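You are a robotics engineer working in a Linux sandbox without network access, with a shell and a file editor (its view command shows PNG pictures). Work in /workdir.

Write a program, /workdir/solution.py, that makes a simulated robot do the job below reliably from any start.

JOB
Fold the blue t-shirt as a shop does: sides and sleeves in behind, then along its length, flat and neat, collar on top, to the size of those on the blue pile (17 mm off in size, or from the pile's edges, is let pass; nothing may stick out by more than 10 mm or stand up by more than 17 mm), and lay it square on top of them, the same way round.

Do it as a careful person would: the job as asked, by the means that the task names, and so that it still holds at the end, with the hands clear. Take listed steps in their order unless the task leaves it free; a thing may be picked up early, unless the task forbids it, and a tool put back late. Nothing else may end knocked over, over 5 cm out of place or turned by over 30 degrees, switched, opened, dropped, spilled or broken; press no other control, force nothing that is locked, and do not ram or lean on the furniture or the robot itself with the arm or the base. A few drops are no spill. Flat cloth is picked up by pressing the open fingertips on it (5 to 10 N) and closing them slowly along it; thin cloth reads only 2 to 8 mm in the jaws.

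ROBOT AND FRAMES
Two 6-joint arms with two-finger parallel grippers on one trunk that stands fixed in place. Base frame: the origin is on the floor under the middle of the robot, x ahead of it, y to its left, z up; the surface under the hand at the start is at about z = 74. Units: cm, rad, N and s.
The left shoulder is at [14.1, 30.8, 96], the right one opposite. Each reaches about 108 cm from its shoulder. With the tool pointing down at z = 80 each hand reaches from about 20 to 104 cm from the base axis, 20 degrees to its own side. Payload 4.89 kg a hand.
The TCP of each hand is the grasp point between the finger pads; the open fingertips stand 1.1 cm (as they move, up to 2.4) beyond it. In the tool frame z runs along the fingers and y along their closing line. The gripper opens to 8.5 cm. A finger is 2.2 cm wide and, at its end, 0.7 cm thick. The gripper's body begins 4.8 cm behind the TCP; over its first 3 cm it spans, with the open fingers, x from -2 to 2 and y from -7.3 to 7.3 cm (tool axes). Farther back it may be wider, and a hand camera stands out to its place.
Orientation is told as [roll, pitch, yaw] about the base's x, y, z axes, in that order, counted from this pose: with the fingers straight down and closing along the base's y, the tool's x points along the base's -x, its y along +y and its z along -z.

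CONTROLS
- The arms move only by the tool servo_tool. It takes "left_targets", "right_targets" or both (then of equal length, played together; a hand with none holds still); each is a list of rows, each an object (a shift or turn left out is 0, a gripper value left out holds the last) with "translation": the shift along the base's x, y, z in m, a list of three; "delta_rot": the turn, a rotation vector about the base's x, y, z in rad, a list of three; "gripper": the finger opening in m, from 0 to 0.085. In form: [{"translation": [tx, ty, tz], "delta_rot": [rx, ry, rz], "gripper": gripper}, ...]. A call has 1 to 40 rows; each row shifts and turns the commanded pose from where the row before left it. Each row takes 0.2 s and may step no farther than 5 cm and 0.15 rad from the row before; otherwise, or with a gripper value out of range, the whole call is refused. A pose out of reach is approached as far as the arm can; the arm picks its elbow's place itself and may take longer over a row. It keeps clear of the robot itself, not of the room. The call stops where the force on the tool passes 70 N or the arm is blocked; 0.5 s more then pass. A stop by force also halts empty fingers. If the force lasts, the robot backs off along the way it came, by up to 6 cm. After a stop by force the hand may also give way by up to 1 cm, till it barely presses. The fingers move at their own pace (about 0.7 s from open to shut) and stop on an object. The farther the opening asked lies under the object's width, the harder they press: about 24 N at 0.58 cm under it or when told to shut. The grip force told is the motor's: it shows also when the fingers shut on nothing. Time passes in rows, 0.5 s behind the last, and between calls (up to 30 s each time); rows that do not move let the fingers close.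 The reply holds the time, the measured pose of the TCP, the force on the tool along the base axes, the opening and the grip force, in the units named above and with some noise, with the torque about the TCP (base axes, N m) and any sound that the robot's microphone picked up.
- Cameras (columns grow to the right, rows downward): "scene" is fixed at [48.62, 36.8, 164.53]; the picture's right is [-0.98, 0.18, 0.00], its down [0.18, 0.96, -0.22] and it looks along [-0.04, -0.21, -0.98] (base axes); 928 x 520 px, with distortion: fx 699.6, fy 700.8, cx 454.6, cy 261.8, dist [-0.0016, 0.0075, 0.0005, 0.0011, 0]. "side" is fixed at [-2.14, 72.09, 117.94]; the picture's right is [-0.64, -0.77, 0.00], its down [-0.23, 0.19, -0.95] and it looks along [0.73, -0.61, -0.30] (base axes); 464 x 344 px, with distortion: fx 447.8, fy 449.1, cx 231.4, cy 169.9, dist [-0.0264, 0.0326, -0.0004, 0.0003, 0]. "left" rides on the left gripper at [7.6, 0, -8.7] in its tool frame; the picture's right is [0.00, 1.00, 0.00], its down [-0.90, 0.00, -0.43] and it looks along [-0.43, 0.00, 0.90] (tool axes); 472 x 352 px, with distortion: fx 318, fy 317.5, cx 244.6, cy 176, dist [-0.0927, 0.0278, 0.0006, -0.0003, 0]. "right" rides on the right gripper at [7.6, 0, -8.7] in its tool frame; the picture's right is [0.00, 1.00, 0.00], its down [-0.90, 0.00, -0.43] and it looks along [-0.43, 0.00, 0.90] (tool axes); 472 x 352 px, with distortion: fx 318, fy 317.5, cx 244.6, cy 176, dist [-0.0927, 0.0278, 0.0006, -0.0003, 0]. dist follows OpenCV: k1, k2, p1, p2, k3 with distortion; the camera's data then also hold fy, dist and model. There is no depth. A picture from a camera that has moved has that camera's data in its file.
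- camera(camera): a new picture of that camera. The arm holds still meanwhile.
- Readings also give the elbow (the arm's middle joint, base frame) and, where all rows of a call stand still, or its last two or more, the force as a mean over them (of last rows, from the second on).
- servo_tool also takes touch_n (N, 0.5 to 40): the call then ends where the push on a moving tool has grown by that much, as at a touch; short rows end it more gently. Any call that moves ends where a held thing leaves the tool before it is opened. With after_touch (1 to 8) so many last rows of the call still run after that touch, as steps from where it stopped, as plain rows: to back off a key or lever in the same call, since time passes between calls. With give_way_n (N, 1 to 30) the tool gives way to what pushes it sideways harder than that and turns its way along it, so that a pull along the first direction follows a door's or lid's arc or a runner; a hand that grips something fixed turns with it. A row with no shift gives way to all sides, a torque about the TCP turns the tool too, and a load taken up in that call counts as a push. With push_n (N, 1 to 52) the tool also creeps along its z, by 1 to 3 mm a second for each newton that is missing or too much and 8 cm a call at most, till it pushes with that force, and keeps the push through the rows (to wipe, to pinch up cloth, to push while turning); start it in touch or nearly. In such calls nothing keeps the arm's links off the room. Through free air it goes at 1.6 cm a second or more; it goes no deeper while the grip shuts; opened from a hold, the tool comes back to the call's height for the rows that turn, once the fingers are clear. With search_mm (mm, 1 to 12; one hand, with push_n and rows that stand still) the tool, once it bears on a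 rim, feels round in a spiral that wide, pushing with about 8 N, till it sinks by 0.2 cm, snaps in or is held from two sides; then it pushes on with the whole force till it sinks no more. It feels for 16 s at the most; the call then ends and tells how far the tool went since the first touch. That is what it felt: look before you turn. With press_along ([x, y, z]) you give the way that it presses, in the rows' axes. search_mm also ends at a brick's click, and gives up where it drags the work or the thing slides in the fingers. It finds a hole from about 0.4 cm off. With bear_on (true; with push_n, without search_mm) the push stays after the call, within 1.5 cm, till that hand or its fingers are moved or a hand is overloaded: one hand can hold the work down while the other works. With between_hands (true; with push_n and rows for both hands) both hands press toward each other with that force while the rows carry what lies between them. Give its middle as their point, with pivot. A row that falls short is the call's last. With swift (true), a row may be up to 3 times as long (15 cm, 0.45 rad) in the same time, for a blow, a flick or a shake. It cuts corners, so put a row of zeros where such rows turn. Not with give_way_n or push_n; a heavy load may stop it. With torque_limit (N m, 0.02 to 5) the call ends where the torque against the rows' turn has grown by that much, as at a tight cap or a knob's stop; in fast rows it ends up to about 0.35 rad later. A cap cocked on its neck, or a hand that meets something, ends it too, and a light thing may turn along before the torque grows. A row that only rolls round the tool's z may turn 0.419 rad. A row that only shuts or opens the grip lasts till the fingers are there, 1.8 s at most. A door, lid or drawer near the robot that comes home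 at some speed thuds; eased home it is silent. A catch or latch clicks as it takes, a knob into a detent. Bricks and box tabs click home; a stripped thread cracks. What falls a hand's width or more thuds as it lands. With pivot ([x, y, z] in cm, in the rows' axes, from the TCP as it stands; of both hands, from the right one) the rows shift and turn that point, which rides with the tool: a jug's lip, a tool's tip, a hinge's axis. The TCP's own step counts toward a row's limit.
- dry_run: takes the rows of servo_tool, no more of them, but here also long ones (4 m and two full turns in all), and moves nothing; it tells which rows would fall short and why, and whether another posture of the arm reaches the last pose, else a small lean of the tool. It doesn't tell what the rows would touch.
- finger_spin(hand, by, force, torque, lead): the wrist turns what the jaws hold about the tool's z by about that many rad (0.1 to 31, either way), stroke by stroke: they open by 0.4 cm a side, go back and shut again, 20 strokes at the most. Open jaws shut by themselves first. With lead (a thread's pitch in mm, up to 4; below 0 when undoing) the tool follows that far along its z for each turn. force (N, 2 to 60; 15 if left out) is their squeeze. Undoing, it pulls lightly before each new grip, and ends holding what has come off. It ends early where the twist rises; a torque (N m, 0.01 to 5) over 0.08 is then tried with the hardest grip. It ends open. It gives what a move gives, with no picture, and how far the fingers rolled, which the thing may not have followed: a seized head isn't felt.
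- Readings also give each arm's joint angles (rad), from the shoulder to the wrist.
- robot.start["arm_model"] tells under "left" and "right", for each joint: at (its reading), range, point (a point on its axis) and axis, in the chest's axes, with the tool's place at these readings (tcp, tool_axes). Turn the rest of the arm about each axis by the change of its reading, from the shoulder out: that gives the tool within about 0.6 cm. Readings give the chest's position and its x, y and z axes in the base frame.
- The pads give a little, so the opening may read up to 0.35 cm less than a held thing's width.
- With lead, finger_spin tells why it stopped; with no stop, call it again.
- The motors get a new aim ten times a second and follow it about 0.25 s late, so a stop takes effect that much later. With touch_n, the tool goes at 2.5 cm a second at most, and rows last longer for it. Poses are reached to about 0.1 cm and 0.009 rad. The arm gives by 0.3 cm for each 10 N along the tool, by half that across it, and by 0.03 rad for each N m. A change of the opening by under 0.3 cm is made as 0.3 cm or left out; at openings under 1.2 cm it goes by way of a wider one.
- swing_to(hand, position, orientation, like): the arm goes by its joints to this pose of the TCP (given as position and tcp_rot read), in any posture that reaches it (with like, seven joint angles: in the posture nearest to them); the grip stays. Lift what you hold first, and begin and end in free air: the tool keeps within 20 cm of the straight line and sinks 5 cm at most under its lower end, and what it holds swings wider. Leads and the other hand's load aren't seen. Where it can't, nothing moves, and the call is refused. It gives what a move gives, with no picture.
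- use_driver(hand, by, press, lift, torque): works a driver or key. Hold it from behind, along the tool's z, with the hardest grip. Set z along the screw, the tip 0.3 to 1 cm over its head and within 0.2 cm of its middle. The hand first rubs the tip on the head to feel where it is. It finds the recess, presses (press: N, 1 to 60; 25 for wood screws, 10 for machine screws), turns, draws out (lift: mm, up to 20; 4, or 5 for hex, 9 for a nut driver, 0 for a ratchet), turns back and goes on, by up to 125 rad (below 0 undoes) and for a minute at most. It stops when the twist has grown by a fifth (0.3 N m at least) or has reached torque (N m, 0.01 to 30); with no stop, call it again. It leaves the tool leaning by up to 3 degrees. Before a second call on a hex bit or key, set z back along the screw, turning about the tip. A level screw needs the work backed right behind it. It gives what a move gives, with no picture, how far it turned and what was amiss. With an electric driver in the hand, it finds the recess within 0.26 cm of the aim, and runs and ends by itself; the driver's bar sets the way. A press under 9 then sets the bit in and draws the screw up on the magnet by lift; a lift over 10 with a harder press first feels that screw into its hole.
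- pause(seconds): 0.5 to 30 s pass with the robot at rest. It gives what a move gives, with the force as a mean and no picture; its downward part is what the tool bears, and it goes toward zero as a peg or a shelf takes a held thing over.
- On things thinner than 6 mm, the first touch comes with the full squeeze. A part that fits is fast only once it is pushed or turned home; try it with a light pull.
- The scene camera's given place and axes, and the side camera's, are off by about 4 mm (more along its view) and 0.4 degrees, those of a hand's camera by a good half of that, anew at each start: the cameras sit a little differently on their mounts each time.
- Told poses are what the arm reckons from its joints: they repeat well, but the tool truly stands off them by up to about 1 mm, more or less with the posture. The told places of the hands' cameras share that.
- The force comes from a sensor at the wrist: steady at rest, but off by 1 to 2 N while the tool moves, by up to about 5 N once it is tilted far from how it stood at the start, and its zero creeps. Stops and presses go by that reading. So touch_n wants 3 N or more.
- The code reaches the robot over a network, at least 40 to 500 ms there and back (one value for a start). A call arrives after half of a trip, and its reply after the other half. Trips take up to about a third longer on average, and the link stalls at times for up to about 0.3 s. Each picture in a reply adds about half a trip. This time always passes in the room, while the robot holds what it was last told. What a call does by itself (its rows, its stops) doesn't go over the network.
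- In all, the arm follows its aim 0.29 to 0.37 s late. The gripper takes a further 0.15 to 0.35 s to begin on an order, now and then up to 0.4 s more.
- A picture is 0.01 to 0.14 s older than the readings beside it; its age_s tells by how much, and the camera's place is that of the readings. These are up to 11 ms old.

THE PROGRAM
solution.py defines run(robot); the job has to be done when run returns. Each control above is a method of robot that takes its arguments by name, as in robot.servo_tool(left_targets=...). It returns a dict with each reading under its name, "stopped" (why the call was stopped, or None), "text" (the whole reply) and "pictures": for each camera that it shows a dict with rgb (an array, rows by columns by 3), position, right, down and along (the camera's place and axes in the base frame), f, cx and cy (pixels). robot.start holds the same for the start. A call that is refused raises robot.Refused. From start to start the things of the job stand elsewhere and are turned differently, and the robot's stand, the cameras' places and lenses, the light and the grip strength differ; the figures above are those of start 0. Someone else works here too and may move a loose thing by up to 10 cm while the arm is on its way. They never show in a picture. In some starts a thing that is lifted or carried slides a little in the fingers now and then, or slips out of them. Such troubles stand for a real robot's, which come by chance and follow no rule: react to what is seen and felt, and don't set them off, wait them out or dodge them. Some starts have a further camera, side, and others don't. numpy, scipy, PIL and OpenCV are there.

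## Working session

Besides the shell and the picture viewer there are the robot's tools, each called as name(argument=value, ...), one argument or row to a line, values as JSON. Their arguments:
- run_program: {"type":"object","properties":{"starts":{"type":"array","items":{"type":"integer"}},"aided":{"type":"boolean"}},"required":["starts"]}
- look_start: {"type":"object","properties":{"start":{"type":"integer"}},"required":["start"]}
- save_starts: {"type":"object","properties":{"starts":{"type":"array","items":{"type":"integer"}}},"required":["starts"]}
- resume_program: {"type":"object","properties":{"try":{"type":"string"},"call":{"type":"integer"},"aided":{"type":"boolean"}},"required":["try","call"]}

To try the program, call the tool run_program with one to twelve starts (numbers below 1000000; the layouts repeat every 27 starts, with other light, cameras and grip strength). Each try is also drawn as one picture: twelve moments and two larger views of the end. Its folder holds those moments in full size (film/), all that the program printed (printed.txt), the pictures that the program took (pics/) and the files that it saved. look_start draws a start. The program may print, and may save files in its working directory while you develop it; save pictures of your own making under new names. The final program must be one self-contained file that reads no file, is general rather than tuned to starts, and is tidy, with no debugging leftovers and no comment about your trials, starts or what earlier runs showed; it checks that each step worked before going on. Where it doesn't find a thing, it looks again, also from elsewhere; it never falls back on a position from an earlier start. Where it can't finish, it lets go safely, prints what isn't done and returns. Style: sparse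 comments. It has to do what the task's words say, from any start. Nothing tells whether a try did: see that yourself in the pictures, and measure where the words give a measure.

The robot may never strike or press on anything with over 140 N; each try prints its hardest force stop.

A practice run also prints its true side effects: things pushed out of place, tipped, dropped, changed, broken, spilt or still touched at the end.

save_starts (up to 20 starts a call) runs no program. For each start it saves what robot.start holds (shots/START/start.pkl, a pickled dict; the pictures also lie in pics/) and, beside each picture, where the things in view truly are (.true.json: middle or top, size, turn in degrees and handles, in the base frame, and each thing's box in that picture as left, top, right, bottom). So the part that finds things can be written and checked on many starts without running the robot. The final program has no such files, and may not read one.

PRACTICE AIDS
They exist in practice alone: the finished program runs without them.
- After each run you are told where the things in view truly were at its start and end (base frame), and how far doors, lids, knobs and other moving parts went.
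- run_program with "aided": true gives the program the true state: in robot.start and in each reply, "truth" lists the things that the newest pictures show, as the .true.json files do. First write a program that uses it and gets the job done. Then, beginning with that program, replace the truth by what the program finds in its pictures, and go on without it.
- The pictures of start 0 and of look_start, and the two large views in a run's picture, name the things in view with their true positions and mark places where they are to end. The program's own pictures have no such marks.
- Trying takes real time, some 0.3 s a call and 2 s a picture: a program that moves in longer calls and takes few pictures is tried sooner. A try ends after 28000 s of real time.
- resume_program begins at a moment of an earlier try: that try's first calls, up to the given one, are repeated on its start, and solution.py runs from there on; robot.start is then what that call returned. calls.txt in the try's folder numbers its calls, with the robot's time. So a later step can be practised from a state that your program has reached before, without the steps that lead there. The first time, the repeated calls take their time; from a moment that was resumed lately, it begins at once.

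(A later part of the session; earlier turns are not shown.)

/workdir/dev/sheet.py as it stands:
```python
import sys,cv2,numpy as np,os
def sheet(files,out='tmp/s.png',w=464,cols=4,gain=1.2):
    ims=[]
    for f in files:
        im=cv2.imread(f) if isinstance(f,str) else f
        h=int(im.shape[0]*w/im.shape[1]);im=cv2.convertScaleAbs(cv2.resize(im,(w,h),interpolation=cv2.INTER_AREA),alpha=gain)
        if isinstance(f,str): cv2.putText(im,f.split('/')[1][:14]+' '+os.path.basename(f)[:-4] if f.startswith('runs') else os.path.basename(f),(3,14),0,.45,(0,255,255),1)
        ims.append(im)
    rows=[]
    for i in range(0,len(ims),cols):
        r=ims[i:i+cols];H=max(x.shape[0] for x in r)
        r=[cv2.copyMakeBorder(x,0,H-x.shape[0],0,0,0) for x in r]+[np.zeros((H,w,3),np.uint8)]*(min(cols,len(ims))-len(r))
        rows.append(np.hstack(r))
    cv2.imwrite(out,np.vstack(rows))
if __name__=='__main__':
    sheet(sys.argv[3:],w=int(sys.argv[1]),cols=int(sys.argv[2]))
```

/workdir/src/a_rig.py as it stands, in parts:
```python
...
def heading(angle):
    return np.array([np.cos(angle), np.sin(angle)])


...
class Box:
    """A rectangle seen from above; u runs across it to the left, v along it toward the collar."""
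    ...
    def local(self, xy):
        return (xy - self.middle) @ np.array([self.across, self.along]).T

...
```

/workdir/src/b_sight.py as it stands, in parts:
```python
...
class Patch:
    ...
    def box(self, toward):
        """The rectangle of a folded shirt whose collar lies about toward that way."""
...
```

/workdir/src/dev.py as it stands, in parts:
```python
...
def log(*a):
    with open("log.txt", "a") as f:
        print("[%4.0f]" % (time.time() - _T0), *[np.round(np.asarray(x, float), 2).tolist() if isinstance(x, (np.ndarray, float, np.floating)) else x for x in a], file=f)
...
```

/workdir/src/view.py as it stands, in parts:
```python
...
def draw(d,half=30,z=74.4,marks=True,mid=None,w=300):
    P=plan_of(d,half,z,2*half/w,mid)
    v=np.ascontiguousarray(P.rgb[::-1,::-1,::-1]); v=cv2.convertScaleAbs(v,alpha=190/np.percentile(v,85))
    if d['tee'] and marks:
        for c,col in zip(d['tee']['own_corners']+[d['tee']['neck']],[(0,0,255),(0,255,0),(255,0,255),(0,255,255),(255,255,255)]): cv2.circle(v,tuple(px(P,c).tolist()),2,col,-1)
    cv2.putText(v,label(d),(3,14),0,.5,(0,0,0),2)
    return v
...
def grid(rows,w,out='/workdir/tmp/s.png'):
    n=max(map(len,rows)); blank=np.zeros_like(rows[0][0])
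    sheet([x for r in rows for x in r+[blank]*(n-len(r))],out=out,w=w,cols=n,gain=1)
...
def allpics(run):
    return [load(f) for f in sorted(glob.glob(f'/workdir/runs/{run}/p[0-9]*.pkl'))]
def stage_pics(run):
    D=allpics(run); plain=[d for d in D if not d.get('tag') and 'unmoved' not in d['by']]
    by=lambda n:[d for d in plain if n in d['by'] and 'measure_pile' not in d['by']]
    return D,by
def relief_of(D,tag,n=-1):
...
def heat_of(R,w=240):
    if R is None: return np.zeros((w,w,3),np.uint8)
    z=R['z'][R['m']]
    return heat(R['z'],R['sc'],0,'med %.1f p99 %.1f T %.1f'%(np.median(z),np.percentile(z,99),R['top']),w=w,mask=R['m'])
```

```bash
cd /workdir; cat > tmp/a5.py <<'EOF'
import sys; sys.path.insert(0,'/workdir/src')
from view import *
run=sys.argv[1]; S=list(map(int,sys.argv[2:])); rows=[]; w=220
for s in S:
    D,by=stage_pics(f'{run}_start{s}'); z=np.zeros((w,w,3),np.uint8)
    T=lambda tag:[d for d in D if d.get('tag')==tag]
    if not T('check'): continue
    row=[draw(T('line_up')[-5:][0],15,75.5,w=w,marks=False),heat_of(relief_of(D,'line_up'),w),draw(T('check')[-5:][0],15,81.7,w=w,marks=False),heat_of(relief_of(D,'check'),w)]
    row+=[heat_of(relief_of(D,'smooth',n),w) for n in range(3)]+[draw(T('smooth')[-5:][0],15,81.7,w=w,marks=False)]
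    rows.append(row)
for k in range(0,len(rows),6): grid(rows[k:k+6],w,f'/workdir/tmp/s{k//6+1}.png')
EOF
time python3 tmp/a5.py 019 38 40 52 110 31 49 53 36 33 35 50; grep -v "^\[....\] #" runs/019_start42/log.txt | cut -c1-200
```

```text
[   8] survey [[0.09, 24.4], [0.3, 24.0]] [([42.0, 21.0], 390, False, True, 0.91), ([42.0, 21.0], 412, False, True, 0.92), ([48.0, -19.0], 301, True, False, 0.73)]
[  24] pile [42.27, 21.26] -4.25 18.27 22.35 80.22 [0.37, -4.19]
[  24] edge, spot 24.0 [44.25, -17.68]
[  24] layout 15 {'DRAG.offset': -0.4, 'DRAG.turn': 0.04}
[  29] spread 0 334.52 [] 0 None 14.24
[  38] changed 0.04 2117
[ 426] span 28.67 1 False
[ 512] spread 1 1155.12 [0.85, 0.83, 0.81] 0.83 None 24.3
[ 518] changed 0.05 2315
[ 644] span 26.56 1 True
[ 732] spread 2 1245.24 [0.89, 0.8, 0.8] 0.89 None 23.7
[ 732] flat? [5.17, 4.0, 3.38, 3.2, 2.66, 2.3, 1.5] 42.58 [0.84, 0.9, 0.94, 1.0, 1.0, 0.93] [20.78, 20.02] 1245.24
[ 738] changed 0.03 2377
[ 747] stretch 28.48 29.83 2.56 True
[ 783] spread 3 1265.6 [0.9, 0.82, 0.81] 0.9 None 23.5
[ 783] flat? [3.55, 2.02, 1.86, 1.4, 1.13, 0.86, 0.95] 42.29 [0.82, 0.88, 0.92, 0.99, 0.99, 0.92] [21.52, 19.27] 1265.6
[ 790] changed 0.03 2160
[ 883] span 29.66 1 False
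[ 978] spread 4 1193.64 [0.93, 0.87, 0.85] 0.93 [65.76, -16.49] 27.5
[ 978] flat? [0.6, 0.6, 0.4, 0.4, 0.6, 0.6, -0.4] 37.29 [0.81, 0.87, 0.86, 0.85, 0.81, 0.78] [21.19, 21.61] 1193.64
[ 985] changed 0.03 2377
[ 993] stretch 31.65 31.76 0.98 True
[1028] spread 5 1199.0 [0.93, 0.86, 0.85] 0.93 [66.15, -16.13] 27.88
[1028] flat? [0.2, -0.4, -0.4, -0.2, -0.4, -0.0, -4.6] 36.71 [0.79, 0.87, 0.84, 0.83, 0.8, 0.77] [21.6, 21.6] 1199.0
[1036] changed 0.04 2377
[1180] span 28.78 -1 True
[1329] spread 6 1269.52 [0.88, 0.84, 0.83] 0.88 None 16.02
[1329] flat? [-2.0, -2.83, -3.51, -3.7, -3.99, -4.38, -8.02] 38.92 [0.82, 0.91, 0.91, 0.77, 0.76, 0.73] [22.4, 18.55] 1269.52
[1335] changed 0.02 2125
[1475] span 42.24 1 False
[1562] spread 7 1388.96 [0.97, 0.8, 0.74] 0.97 None 28.38
[1562] flat? [1.12, 1.12, 0.93, 0.73, 0.53, 0.53, 0.33] 41.34 [0.88, 0.93, 0.98, 0.96, 0.96, 0.91] [24.16, 24.28] 1388.96
[1562] beyond 1 [6.64, 12.86]
[1570] changed 0.03 2078
[1711] kept [0.11, -0.09] 0.11
[1711] beyond 1 [-0.5, -0.27]
[1711] first crease 0.02 -0.21
[1711] beyond -1 [6.92, 15.72]
[1719] changed 0.02 2377
[1846] kept [0.07, 0.25] 0.0
[1846] beyond -1 [0.26, 0.45]
[1865] relief fold_sides
[1865] strip [74.04, -16.73] 4.49 18.37 42.53
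[1865] again: the hands can't reach the fold
[1871] spread 0 742.8 [0.77, 0.62] 0.77 None 28.35
[1872] slide right -0.07 [73.47, -16.71] [65.5, -17.68] 0.0
[1930] spread 1 751.48 [0.65] 0.65 None 20.9
[1937] changed 0.01 2152
[1997] spread 2 721.64 [0.63] 0.63 None 21.25
[2005] changed 0.02 2142
[2072] spread 3 709.96 [0.79, 0.63] 0.79 None 21.09
[2078] changed 0.03 2152
[2144] spread 4 708.96 [0.61] 0.61 None 20.99
[2151] changed 0.02 2146
[2204] spread 5 702.84 [0.61] 0.61 None 20.99
[2210] changed 0.03 2130
[2266] spread 6 700.96 [] 0 None 21.0
[2272] changed 0.03 2157
[2436] spread 7 697.2 [0.57] 0.57 None 21.09
[2442] changed 0.02 2153
[2499] spread 8 697.16 [] 0 None 20.83
[2505] changed 0.02 2148
[2589] spread 9 693.76 [] 0 None 20.88
[2595] changed 0.02 2156
[2687] trouble the shirt slipped from the fingers or the arm was stopped
[2692] spread 10 567.32 [] 0 None 35.5
[2697] changed 0.05 2182
[2760] span 47.18 1 False
real	1m23.084s
user	1m19.671s
sys	0m1.364s
```

View /workdir/tmp/s1.png

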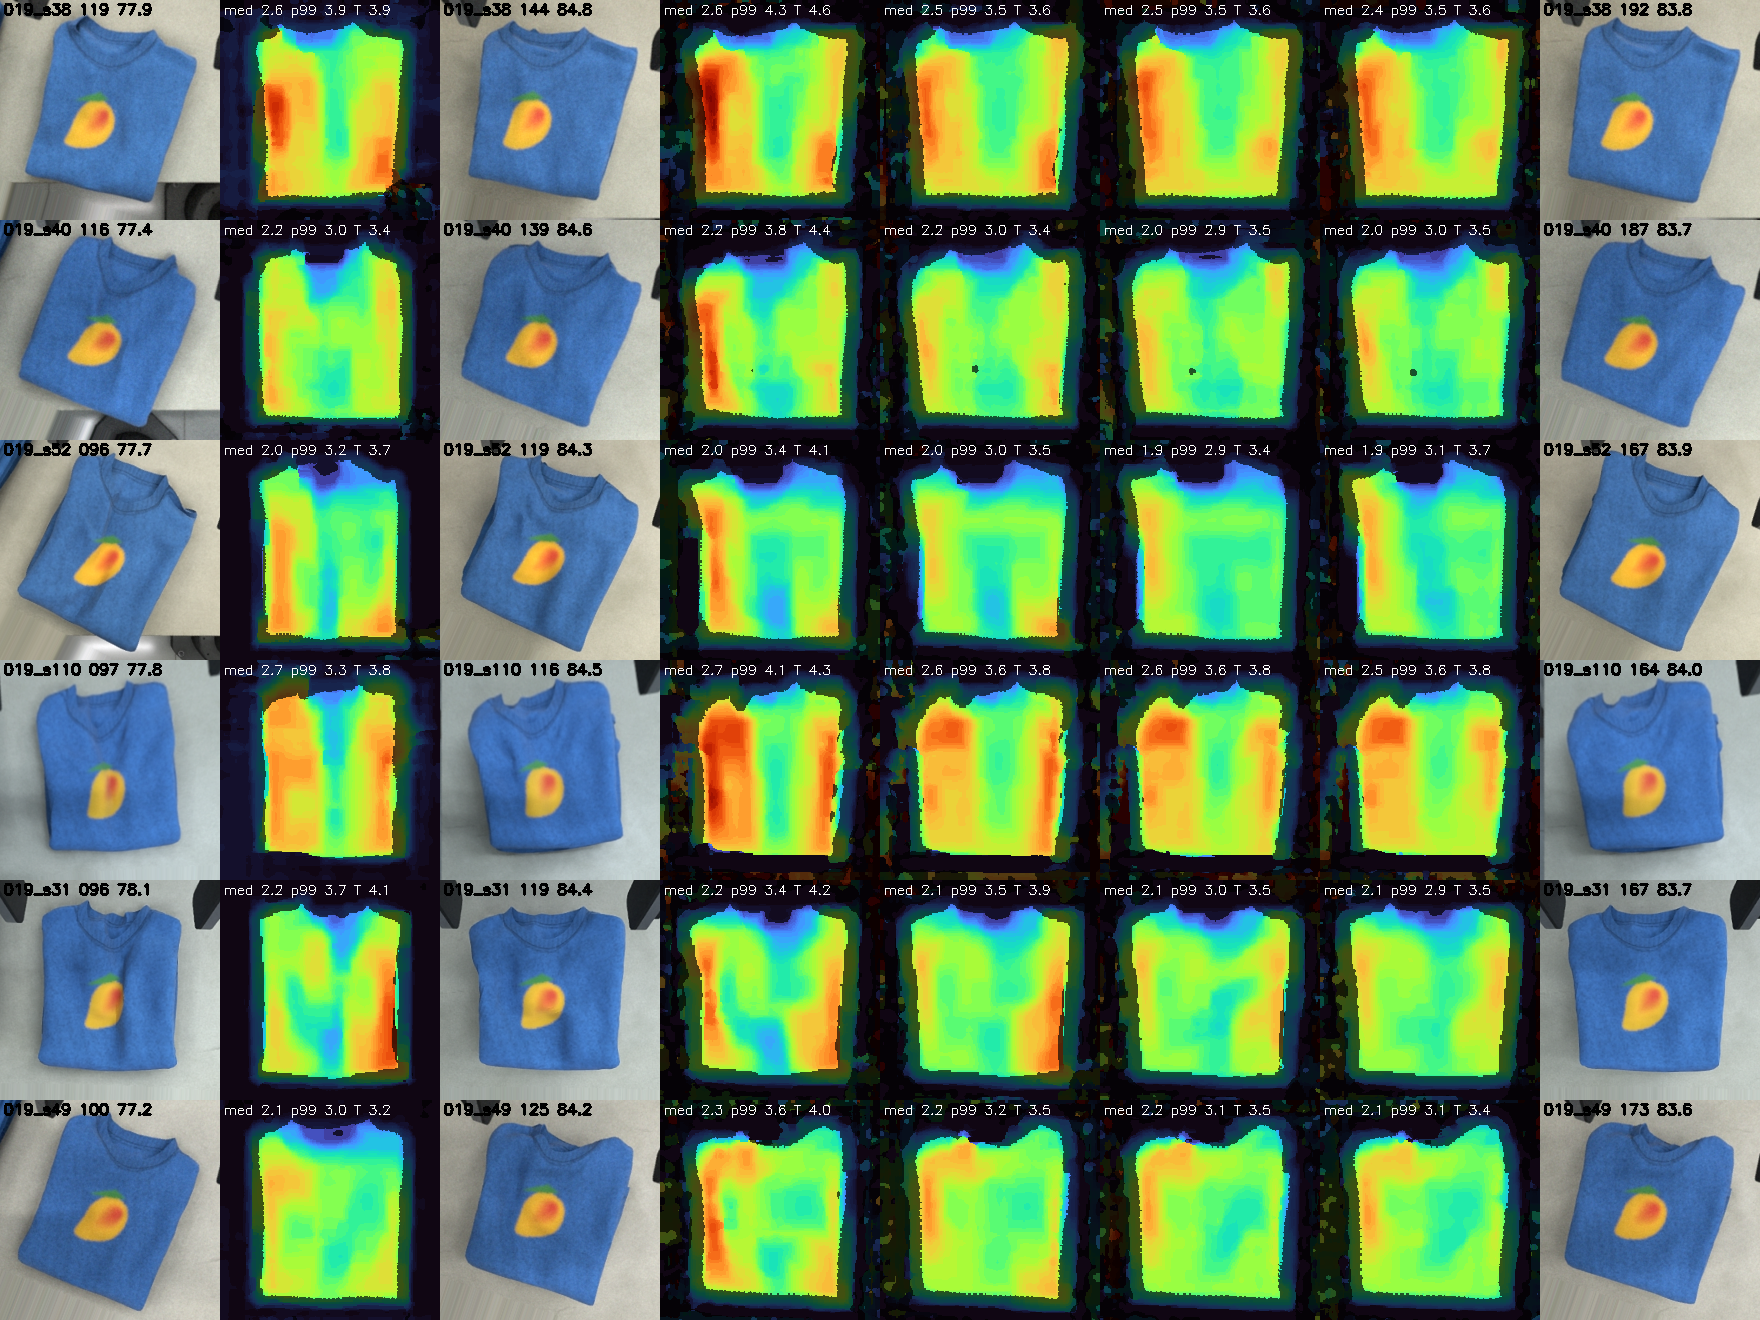

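View /workdir/tmp/s2.png

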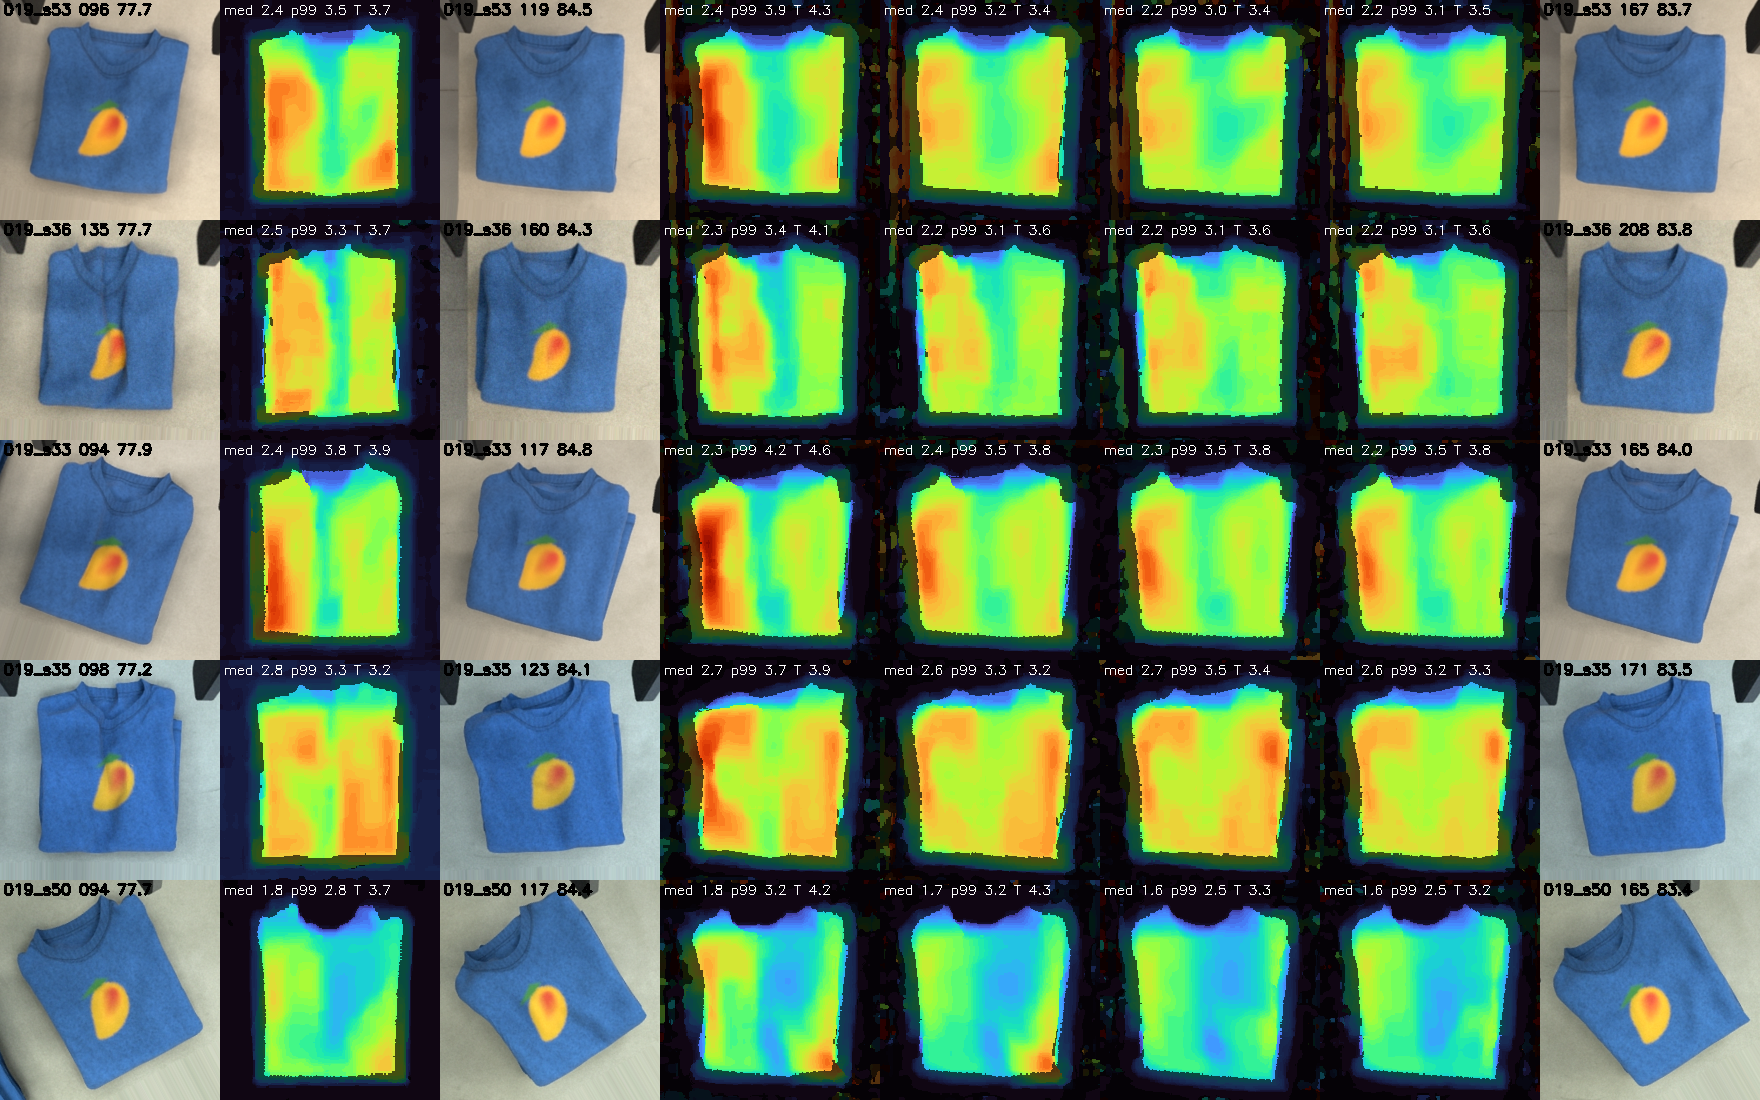

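```bash
cd /workdir; python3 - <<'EOF'
import sys; sys.path.insert(0,'/workdir/src')
from view import *
D=allpics('019_start38'); d=[x for x in D if x.get('tag')=='smooth'][-1]
for t in d['truth']: print(t)
EOF
```

```text
{'name': 'blue t-shirt', 'centre': [51.7, 74.3, 81.4], 'corners': [[39.9, 67.5, 81.6], [59.7, 62.1, 82.5], [63.4, 82.2, 80.2], [43.4, 84.8, 81.9]], 'top_z': 83.8, 'own_corners': [[60.7, 74.2, 80.7], [58.2, 67.4, 81.2], [58.6, 73.3, 80.9], [54.5, 81.4, 81.1]], 'lies_open': 0.3, 'neck': [63.3, 73.9, 80.4]}
{'name': 'folded blue t-shirt', 'centre': [52.2, 73.7, 79.2], 'size': [18.9, 22.9, 2.1], 'yaw': -105.0, 'tilt': 0, 'foot_top_z': [78.2, 80.2]}
{'name': 'folded blue t-shirt', 'centre': [52.2, 72.2, 77.1], 'size': [18.9, 22.9, 2.1], 'yaw': -104.0, 'tilt': 0, 'foot_top_z': [75.8, 78.3]}
{'name': 'folded blue t-shirt', 'centre': [52.9, 72.8, 75.0], 'size': [18.9, 22.9, 2.1], 'yaw': -106.0, 'tilt': 0, 'foot_top_z': [73.8, 76.2]}
```

```bash
cd /workdir; grep -v "^\[....\] #" runs/019_start36/log.txt | cut -c1-200 | head -60; grep -n -B12 -A3 "again: the shirt slipped" runs/019_start36/log.txt | cut -c1-260; echo; grep -n -B14 -A3 "trouble" runs/019_start40/log.txt | cut -c1-260; ls runs/019_start36 | grep -v "^p[0-9]"
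```

```text
[   6] survey [[0.27, 19.2], [0.25, 19.6]] [([41.0, 43.0], 295, True, False, 0.73), ([47.0, 85.0], 378, False, True, 0.84)]
[  20] pile [47.8, 84.53] -2.79 18.24 22.18 80.22 [0.35, -4.15]
[  20] edge, spot 19.2 [34.0, 0.0]
[  20] layout 9 {'DRAG.offset': 0.8, 'DRAG.slant': 0.08, 'DRAG.lean': 0.2}
[  27] spread 0 333.76 [] 0 None 11.15
[  35] changed 0.06 2086
[ 482] span 26.91 1 False
[ 582] spread 1 1102.0 [0.83, 0.82, 0.81] 0.83 None 17.85
[ 587] changed 0.04 2131
[ 684] span 30.28 -1 True
[ 805] spread 2 1385.64 [0.95, 0.84, 0.73] 0.95 None 13.05
[ 805] flat? [1.22, 0.73, 0.63, 0.76, 0.53, 0.37, 0.37] 42.36 [0.91, 0.94, 0.98, 0.98, 0.98, 0.92] [21.22, 23.32] 1385.64
[ 811] changed 0.03 2377
[ 818] stretch 31.45 31.66 1.07 True
[ 850] spread 3 1398.16 [0.95, 0.84, 0.83] 0.95 None 13.14
[ 850] flat? [0.43, 0.17, -0.02, -0.02, -0.02, -0.22, -0.02] 42.17 [0.91, 0.93, 0.98, 0.98, 0.97, 0.91] [21.16, 23.35] 1398.16
[ 856] changed 0.03 2172
[1015] span 29.36 -1 True
[1165] spread 4 1323.84 [0.98, 0.83, 0.78] 0.98 None 14.85
[1165] flat? [0.6, 0.8, 0.8, 0.6, 0.4, 0.6, 0.6] 41.99 [0.89, 0.93, 0.97, 0.98, 0.96, 0.92] [17.06, 22.32] 1323.84
[1171] changed 0.02 2377
[1180] stretch 31.45 31.69 1.08 True
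[1222] spread 5 1333.24 [0.98, 0.83, 0.78] 0.98 None 15.04
[1222] flat? [-0.2, -0.2, -0.2, -0.2, -0.2, -0.2, 0.4] 42.07 [0.9, 0.94, 0.97, 0.98, 0.96, 0.92] [17.14, 22.06] 1333.24
[1222] beyond 1 [7.39, 7.78]
[1231] changed 0.03 2058
[1320] again: the shirt slipped from the fingers or the arm was stopped
[1338] spread 0 1314.36 [0.97, 0.84, 0.77] 0.97 None 14.98
[1345] changed 0.08 2377
[1355] stretch 31.27 31.23 1.19 True
[1391] spread 1 1339.0 [0.98, 0.82, 0.79] 0.98 None 14.78
[1391] flat? [-0.0, -0.0, -0.4, -0.2, -0.2, -0.4, 0.4] 42.22 [0.9, 0.94, 0.98, 0.99, 0.97, 0.92] [16.54, 22.46] 1339.0
[1397] changed 0.03 2142
[1521] span 29.85 -1 True
[1640] spread 2 1341.2 [0.96, 0.87, 0.83] 0.96 None 15.65
[1640] flat? [0.2, 0.2, 0.2, 0.2, 0.2, 0.2, 0.6] 42.51 [0.92, 0.96, 1.0, 0.99, 0.97, 0.93] [17.25, 21.36] 1341.2
[1640] beyond 1 [7.17, 7.9]
[1649] changed 0.03 2076
[1762] kept [0.13, -0.07] 0.65
[1762] beyond 1 [-0.35, 1.17]
[1762] first crease 0.05 0.17
[1762] beyond -1 [7.79, 13.5]
[1769] changed 0.03 2064
[1905] kept [0.75, 1.16] 0.02
[1905] beyond -1 [-0.97, -1.26]
[1928] relief fold_sides
[1928] strip [56.06, 1.95] 3.96 17.74 43.36
[1935] changed 0.03 2312
[2096] package [42.19, 1.06] -175.96 18.07 22.43 [0.75, -3.59] 0.93 0.26
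[2097] off stage -56.8 10.14 2.96 26.24
[2097] slide left 1.12 [42.19, 1.06] [42.38, 17.06] 2.96
[2210] package [42.99, 17.99] -21.99 17.71 22.58 [-0.58, -4.09] 0.92 0.18
[2210] off stage -40.2 7.75 0.28 26.06
[2210] slide left -0.12 [42.99, 17.99] [42.91, 58.93] 0.28
[2288] pile [47.89, 84.53] -2.81 18.14 22.36 80.22 [0.35, -4.23]
[2292] package [42.91, 59.0] -3.54 17.84 22.55 [-0.4, -4.14] 0.93 0.18
[2292] off stage 0.06 -0.09 -0.05 26.07
[2310] relief line_up
[2313] changed 0.04 2290
[2449] on pile [-0.18, 0.04] -1.75 19.57 22.72 [-0.09, 0.2] 1.3
76-[1222] #54 pic left ([56.7, 0.0, 74.5], 76.6)
77-[1222] spread 5 1333.24 [0.98, 0.83, 0.78] 0.98 None 15.04
78-[1222] flat? [-0.2, -0.2, -0.2, -0.2, -0.2, -0.2, 0.4] 42.07 [0.9, 0.94, 0.97, 0.98, 0.96, 0.92] [17.14, 22.06] 1333.24
79-[1222] beyond 1 [7.39, 7.78]
80-[1229] #55 t=150.3 n=17  ('l', [69.1, 17.42, 82.7], 2.79, [0.8, 0.8, 1.3]) ('r', [36.56, 16.16, 82.57], 2.75, [0.4, -0.4, 0.3])
81-[1231] #56 pic right ([56.7, 0.0, 74.5], 76.6)
82-[1231] changed 0.03 2058
83-[1240] #57 t=152.5 n=4  ('r', [36.58, 16.14, 76.73], 2.75, [0.9, -0.1, 0.0]) ('l', [69.11, 17.39, 76.7], 2.79, [0.6, 0.4, 1.9])
84-[1273] #58 t=154.8 n=7  ('r', [36.5, 15.08, 76.59], 0.24, [0.2, 1.9, 4.3]) ('l', [69.18, 16.41, 76.72], 0.51, [0.9, 2.9, 10.0])
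85-[1294] #59 t=156.5 n=8  ('r', [36.28, 10.44, 80.7], 0.2, [0.7, -0.5, 0.0]) ('l', [69.32, 11.33, 80.85], 0.0, [0.8, 0.2, -0.3]) stopped in row 4 (left hand): the held thing left the tool; the commanded pose is now the measured one
86-[1306] #60 t=157.6 n=1  ('l', [69.32, 11.37, 80.85], 0.0, [0.9, 0.7, -0.3]) ('r', [36.28, 10.48, 80.69], 0.2, [0.7, 0.0, 0.2])
87-[1320] #61 t=159.8 n=6  ('l', [69.28, 11.37, 86.85], 4.01, [-0.3, 0.3, -0.3]) ('r', [36.28, 10.48, 86.67], 4.05, [0.6, -0.3, 0.2])
88:[1320] again: the shirt slipped from the fingers or the arm was stopped
89-[1326] #62 t=163.7 n=15  ('l', [59.37, -0.13, 113.21], 8.47, [-0.2, 0.3, 1.3]) ('r', [42.03, -48.2, 112.01], 8.53, [0.9, -0.2, -0.3])
90-[1327] #63 pic left ([56.5, 0.1, 74.4], 76.1)
91-[1329] #64 t=165.4 n=1  ('l', [59.11, -0.01, 117.35], 8.47, [-0.3, 0.1, 0.1]) ('r', [41.95, -48.05, 112.02], 8.53, [0.2, -0.4, -0.5])

36-[ 548] stretch 30.27 30.04 1.78 True
37-[ 574] #26 t=66.2 n=8  ('l', [67.52, 4.53, 80.1], 8.53, [-0.3, -0.3, -0.3]) ('r', [80.71, -25.46, 80.04], 8.53, [-0.2, 0.7, 0.7])
38-[ 582] #27 t=71.0 n=13  ('l', [42.1, 42.11, 112.08], 8.53, [0.0, -0.4, 0.4]) ('r', [66.05, -16.37, 128.78], 8.53, [-0.4, 0.2, 0.6])
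39-[ 583] #28 pic right ([80.0, -8.0, 74.6], 77.1)
40-[ 583] spread 2 1201.84 [0.95, 0.83, 0.82] 0.95 None 5.73
41-[ 583] flat? [2.37, 1.76, 1.76, 1.48, 1.66, 1.48, 1.3] 42.15 [0.82, 0.86, 0.9, 0.99, 0.97, 0.84] [18.92, 20.1] 1201.84
42-[ 589] #29 t=76.8 n=14  ('l', [55.28, -6.16, 82.29], 4.0, [-0.2, -0.1, 0.9]) ('r', [65.9, -29.21, 82.25], 4.05, [0.0, 0.6, 0.5])
43-[ 592] #30 pic left ([80.0, -8.0, 74.6], 77.1)
44-[ 592] changed 0.06 2138
45-[ 598] #31 t=79.4 n=4  ('l', [55.32, -6.16, 76.44], 4.0, [-1.3, 0.5, 4.0]) ('r', [65.95, -29.2, 76.51], 4.05, [-0.3, 0.3, 1.7])
46-[ 715] #32 t=92.6 n=7  ('l', [55.41, -6.14, 76.62], 0.2, [-1.0, 0.8, 6.5]) ('r', [65.9, -29.17, 76.65], 0.8, [0.0, 0.1, 4.8])
47-[ 731] #33 t=94.3 n=10  ('l', [55.34, -6.1, 89.4], 0.2, [-0.7, -0.4, -0.2]) ('r', [65.9, -29.22, 89.43], 0.0, [0.0, 0.6, 0.5]) stopped in row 3 (right hand): the held thing left the tool; the commanded pose is now the measured one
48-[ 751] #34 t=96.8 n=2  ('l', [59.47, -6.11, 84.09], 0.2, [-0.7, 0.0, 1.3]) ('r', [70.11, -29.18, 84.12], 0.0, [0.5, 0.2, 0.8])
49-[ 766] #35 t=99.1 n=6  ('l', [59.47, -6.11, 90.11], 4.0, [-0.1, -0.5, 0.4]) ('r', [70.1, -29.22, 90.14], 4.0, [-0.2, 0.3, 0.4])
50:[ 766] trouble the shirt slipped from the fingers or the arm was stopped
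51-[ 771] #36 t=102.7 n=12  ('l', [41.97, 41.98, 111.97], 8.53, [-0.4, -0.6, 0.0]) ('r', [63.24, -15.26, 128.61], 8.53, [0.3, -0.1, 0.6])
52-[ 772] #37 pic right ([75.6, -7.3, 74.6], 76.9)
53-[ 773] spread 3 1239.88 [0.81, 0.78, 0.78] 0.81 None 3.55
calls.txt
film
film.png
log.txt
pics
printed.txt
solution.py
```

```bash
cd /workdir; cat > tmp/a6.py <<'EOF'
import sys; sys.path.insert(0,'/workdir/src')
from view import *
np.set_printoptions(precision=1,suppress=True,linewidth=200)
run=sys.argv[1]
def corners(d,box):
    q=box.local(np.array(d['tee']['corners'])[:,:2])
    return np.array([q[(q@s).argmax()] for s in ((1,1),(-1,1),(1,-1),(-1,-1))])
for s in map(int,sys.argv[2:]):
    D=allpics(f'{run}_start{s}'); print('==',s)
    groups=[]
    for d in D:
        if d.get('tag') in('line_up','check','smooth'):
            if not groups or groups[-1][-1]['tag']!=d['tag'] or int(d['f'][-7:-4])-int(groups[-1][-1]['f'][-7:-4])>3: groups.append([])
            groups[-1].append(d)
    for g in groups:
        d=g[0]
        if not d['tee'] or not d['pile']: continue
        t=d['pile'][0]; box=Box(t['centre'][:2],heading(np.radians(t['yaw']+90)))
        if d['tag']=='line_up': box=Box(d['tee']['centre'][:2],box.along)
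        print('%-8s'%d['tag'],'TL,TR,BL,BR',*corners(d,box),'neck',box.local(np.array(d['tee']['neck'][:2])),'T %.1f'%(d['tee']['top_z']-(74 if d['tag']=='line_up' else 80.2)),d['tee']['lies_open'])
EOF
python3 tmp/a6.py 019 38 40 52 110 31 49 53 36 33 35 50
```

```text
== 38
line_up  TL,TR,BL,BR [ 9.3 10.3] [-10.1  10.4] [  8.2 -10. ] [-8.8 -9.9] neck [ 1.7 11.5] T 3.9 0.28
check    TL,TR,BL,BR [10.9  7.8] [-9.2 10.5] [  8.1 -11.1] [ -9.5 -10. ] neck [ 3.  10.4] T 4.6 0.28
smooth   TL,TR,BL,BR [11.1  8.7] [-8.9 10.4] [  8.7 -11.2] [ -9.1 -10.3] neck [ 3.3 10.6] T 3.6 0.3
smooth   TL,TR,BL,BR [11.1  8.6] [-9.2 10.4] [  8.4 -11.4] [ -9.2 -10.3] neck [ 3.2 10.6] T 3.6 0.3
smooth   TL,TR,BL,BR [11.1  8.6] [-9.3 10.2] [  8.4 -11.4] [ -9.2 -10.3] neck [ 3.1 10.7] T 3.6 0.3
== 40
line_up  TL,TR,BL,BR [ 8.3 10.5] [-9.2 10.1] [  9. -10.] [-9.3 -9.8] neck [-0.6 11.9] T 3.4 0.29
check    TL,TR,BL,BR [9.1 7.3] [-10.3   9.9] [  7.1 -10.8] [-11.3 -10.2] neck [-0.  10.7] T 4.4 0.29
smooth   TL,TR,BL,BR [9.5 8.1] [-10.2   9.9] [  7.4 -11.3] [-10.9 -10.4] neck [ 0.4 10.6] T 3.4 0.31
smooth   TL,TR,BL,BR [9.6 8.1] [-10.6   9.1] [  7.1 -11.5] [-11.1 -10.7] neck [ 0.1 10.6] T 3.5 0.31
smooth   TL,TR,BL,BR [9.6 8.1] [-10.3   9.6] [  7.1 -11.5] [-11.2 -10.4] neck [ 0.1 10.6] T 3.5 0.31
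== 52
line_up  TL,TR,BL,BR [ 9.1 10.2] [-9.3 10. ] [ 7.7 -9.9] [ -9.1 -10. ] neck [ 1.5 12.9] T 3.7 0.29
check    TL,TR,BL,BR [10.   8.1] [-9.7 10.8] [  6.5 -10.7] [-11.3 -10.1] neck [ 1.6 10.6] T 4.1 0.29
smooth   TL,TR,BL,BR [10.3  8.3] [-9.6 10.9] [  6.8 -10.9] [-11.1 -10.1] neck [ 1.8 10.8] T 3.5 0.3
smooth   TL,TR,BL,BR [10.1  8.5] [-9.5 11.1] [  6.6 -11. ] [-11.8 -10.3] neck [ 1.6 10.8] T 3.4 0.3
smooth   TL,TR,BL,BR [9.5 8.7] [-9.9 10.6] [  6.7 -11. ] [-11.8 -10.6] neck [ 1.4 10.9] T 3.7 0.3
== 110
line_up  TL,TR,BL,BR [ 8.1 10.1] [-8.5 10.1] [ 8.9 -9.3] [-8.4 -9.6] neck [ 0.5 11.7] T 3.8 0.27
check    TL,TR,BL,BR [8.4 8.5] [-9.3  9.9] [  7.8 -10. ] [ -9.6 -10.3] neck [ 1.3 10.4] T 4.3 0.27
smooth   TL,TR,BL,BR [8.5 8.8] [-9.2  9.8] [  8.3 -10.2] [ -9.4 -10.5] neck [ 1.5 10.3] T 3.8 0.29
smooth   TL,TR,BL,BR [8.6 8.8] [-9.1  9.9] [  8.2 -10.2] [ -9.4 -10.2] neck [ 1.6 10.5] T 3.8 0.28
smooth   TL,TR,BL,BR [8.6 8.8] [-9.2  9.9] [  8.1 -10.3] [ -9.5 -10.4] neck [ 1.6 10.5] T 3.8 0.29
== 31
line_up  TL,TR,BL,BR [ 9.8 10.1] [-8.7  9.8] [ 9.6 -9.3] [-8.5 -9.5] neck [-0.5 11. ] T 4.1 0.28
check    TL,TR,BL,BR [10.   7.6] [-10.9   9.2] [  7.7 -10.2] [-10.4 -10.5] neck [-0.7 10.3] T 4.2 0.29
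smooth   TL,TR,BL,BR [10.5  8. ] [-10.6   9.2] [  8.3 -10.4] [-10.2 -10.8] neck [-0.2 10.4] T 3.9 0.3
smooth   TL,TR,BL,BR [10.5  8. ] [-10.5   9.4] [  8.3 -10.4] [-10.1 -10.7] neck [-0.2 10.4] T 3.5 0.3
smooth   TL,TR,BL,BR [10.4  7.9] [-10.9   9.5] [  8.  -10.5] [-10.6 -10.7] neck [-0.3 10.5] T 3.5 0.3
== 49
line_up  TL,TR,BL,BR [ 8.9 11.1] [-9.8 10.8] [ 9.4 -9.8] [ -8.8 -11.1] neck [-0.  11.9] T 3.2 0.3
check    TL,TR,BL,BR [9.9 8.6] [-8.5 11.7] [  7.2 -11. ] [-10.6 -10.3] neck [-0.8  9.4] T 4.0 0.28
smooth   TL,TR,BL,BR [9.9 8.6] [-8.2 11.7] [  7.4 -11.1] [-10.4 -10.6] neck [-0.6  9.3] T 3.5 0.29
smooth   TL,TR,BL,BR [9.9 8.6] [-8.1 11.9] [  7.4 -11.1] [-10.6 -10.2] neck [-0.6  9.3] T 3.5 0.29
smooth   TL,TR,BL,BR [9.9 8.6] [-8.4 12. ] [  7.3 -11.3] [-10.9 -10.3] neck [-0.7  9.5] T 3.4 0.29
== 53
line_up  TL,TR,BL,BR [ 8.3 10.2] [-9.8 10.4] [ 8.2 -9.6] [-9.5 -9.9] neck [-0.8 11.5] T 3.7 0.28
== 36
line_up  TL,TR,BL,BR [8.4 9.6] [-8.4 11. ] [ 8.7 -9.3] [-9.3 -9.7] neck [ 2.4 12. ] T 3.7 0.28
check    TL,TR,BL,BR [7.3 8.2] [-11.3   9.6] [  6.7 -10.7] [-11.5 -11.1] neck [ 0.4 10.2] T 4.1 0.28
smooth   TL,TR,BL,BR [7.9 8.3] [-11.2   9.5] [  6.9 -10.9] [-11.2 -11.6] neck [ 0.5 10.2] T 3.6 0.29
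smooth   TL,TR,BL,BR [8.  8.4] [-11.2   9.6] [  6.9 -10.9] [-11.3 -11.3] neck [ 0.5 10.3] T 3.6 0.29
smooth   TL,TR,BL,BR [7.9 8.3] [-11.3   9.6] [  6.8 -10.9] [-11.4 -11.2] neck [ 0.5 10.3] T 3.6 0.29
== 33
line_up  TL,TR,BL,BR [ 8.8 10.1] [-8.9 10.8] [ 8.7 -9.5] [ -9.4 -10.2] neck [-0.1 11.8] T 3.9 0.28
check    TL,TR,BL,BR [10.8  6.5] [-8.5 10.6] [  7.1 -10.7] [-11.1  -9.2] neck [ 2.  10.5] T 4.6 0.29
smooth   TL,TR,BL,BR [11.1  7.3] [-8.5 10.6] [  7.4 -10.7] [-10.9  -9.3] neck [ 2.2 10.7] T 3.8 0.3
smooth   TL,TR,BL,BR [11.1  7.3] [-10.8   8.7] [  7.4 -10.7] [-10.9  -9.7] neck [ 2.1 10.7] T 3.8 0.31
smooth   TL,TR,BL,BR [11.1  7.3] [-10.8   8.7] [  7.4 -10.7] [-10.9  -9.6] neck [ 2.1 10.7] T 3.8 0.3
== 35
line_up  TL,TR,BL,BR [ 9.6 10.1] [-9. 11.] [ 9.5 -9.9] [ -8.5 -10.3] neck [-1.  11.9] T 3.2 0.3
check    TL,TR,BL,BR [11.2  6.3] [-8.6 12.1] [  7.2 -11.4] [-10.9  -9.5] neck [ 1.  10.5] T 3.9 0.29
smooth   TL,TR,BL,BR [11.   7.3] [-8.1 12.1] [  7.3 -11.6] [-10.6  -9.8] neck [ 1.2 10.6] T 3.2 0.3
smooth   TL,TR,BL,BR [11.   7.3] [-8.  12.1] [  7.2 -11.7] [-10.7  -9.7] neck [ 1.3 10.6] T 3.4 0.3
smooth   TL,TR,BL,BR [11.1  7.2] [-8.4 12.1] [  7.  -11.9] [-10.8  -9.7] neck [ 1.1 10.8] T 3.3 0.3
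== 50
line_up  TL,TR,BL,BR [ 8.6 11.1] [-9.7 10.5] [ 8.7 -9.8] [-8.8 -9.5] neck [-0.4 12. ] T 3.7 0.29
check    TL,TR,BL,BR [10.6  7.3] [-8.4 11.4] [  6.8 -10.9] [-10.8  -8.1] neck [ 2.  10.7] T 4.2 0.29
smooth   TL,TR,BL,BR [10.8  8. ] [-8.2 11.4] [  6.8 -11.2] [-10.8  -8.1] neck [ 2.2 10.8] T 4.3 0.3
smooth   TL,TR,BL,BR [10.8  8. ] [-8.8 10.7] [  6.8 -11.3] [-10.7 -10.3] neck [ 2.  10.7] T 3.3 0.3
smooth   TL,TR,BL,BR [10.8  8. ] [-8.8 11. ] [  6.8 -11.3] [-10.8 -10. ] neck [ 2.1 10.7] T 3.2 0.3
```

```bash
cd /workdir; cat > tmp/a7.py <<'EOF'
import sys,re; sys.path.insert(0,'/workdir/src')
from view import *
run=sys.argv[1]
for s in map(int,sys.argv[2:]):
    D=allpics(f'{run}_start{s}'); L=open(f'runs/{run}_start{s}/log.txt').read().split('\n')
    P=[l for l in L if '] pile ' in l]; O=[l for l in L if 'off stage' in l]
    T=[d['pile'][0] for d in D if d['pile'] and d['pile'][0]['centre'][2]>78.5]
    print(s,P[-1][7:60],'| truth',T[0]['centre'],T[0]['yaw']+90,'->',T[-1]['centre'],T[-1]['yaw']+90,T[-1]['tilt'],'|',O[-1][7:] if O else '')
EOF
python3 tmp/a7.py 019 38 40 52 110 31 49 53 36 33 35 50
```

```text
38 pile [51.97, 73.74] -13.41 18.24 22.28 80.62 [0.34, - | truth [52.2, 73.4, 79.2] -15.0 -> [52.2, 73.7, 79.2] -15.0 0 | off stage -0.31 0.5 -0.02 26.77
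40 pile [71.39, 32.98] -19.49 18.26 22.36 80.14 [0.35, - | truth [71.7, 32.9, 79.2] -21.0 -> [72.2, 34.2, 79.2] -24.0 0 | off stage -0.04 0.06 -0.01 26.68
52 pile [49.33, 72.61] -24.9 18.4 22.52 79.9 [0.34, -4.2 | truth [49.4, 72.5, 79.2] -26.0 -> [49.8, 73.2, 79.2] -28.0 0 | off stage -0.0 -0.04 -0.03 26.16
110 pile [90.79, 40.09] 7.41 18.17 22.28 80.41 [0.29, -3. | truth [90.9, 39.9, 79.2] 6.0 -> [90.9, 40.6, 79.2] 6.0 0 | off stage 0.04 0.0 -0.01 26.53
31 pile [67.67, 47.61] -0.35 18.2 22.34 80.13 [0.34, -4. | truth [68.2, 47.6, 79.2] -2.0 -> [68.3, 48.5, 79.2] -2.0 0 | off stage 0.07 0.19 -0.04 26.2
49 pile [64.65, 60.12] -18.75 18.26 22.28 80.29 [0.34, - | truth [65.0, 59.9, 79.2] -20.0 -> [65.4, 60.6, 79.2] -21.0 0 | off stage -0.06 0.12 -0.01 26.47
53 pile [71.55, 42.78] -6.01 18.21 22.28 80.33 [0.35, -4 | truth [71.5, 43.0, 79.2] -7.0 -> [71.7, 43.4, 79.2] -7.0 0 | off stage -0.25 -0.04 -0.01 26.8
36 pile [47.89, 84.53] -2.81 18.14 22.36 80.22 [0.35, -4 | truth [48.0, 84.3, 79.2] -4.0 -> [48.2, 85.8, 79.2] -5.0 0 | off stage 0.06 -0.09 -0.05 26.07
33 pile [59.42, 34.8] -16.65 18.26 22.31 80.45 [0.35, -4 | truth [59.5, 34.8, 79.2] -18.0 -> [59.6, 35.2, 79.2] -19.0 0 | off stage -0.11 -0.05 -0.01 26.84
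35 pile [49.2, 78.29] 1.11 18.21 22.41 80.59 [0.39, -4.2 | truth [49.3, 78.3, 79.2] 0.0 -> [49.4, 79.1, 79.2] -2.0 0 | off stage 0.03 0.11 -0.01 27.0
50 pile [63.15, 55.87] 30.37 18.31 22.4 79.76 [0.36, -4. | truth [63.5, 55.6, 79.2] 29.0 -> [63.2, 56.1, 79.2] 28.0 0 | off stage -0.23 -0.42 -0.0 26.11
```

```bash
cd /workdir; python3 tmp/a4.py 019 40 38 53 31
```

```text
(no output)
```

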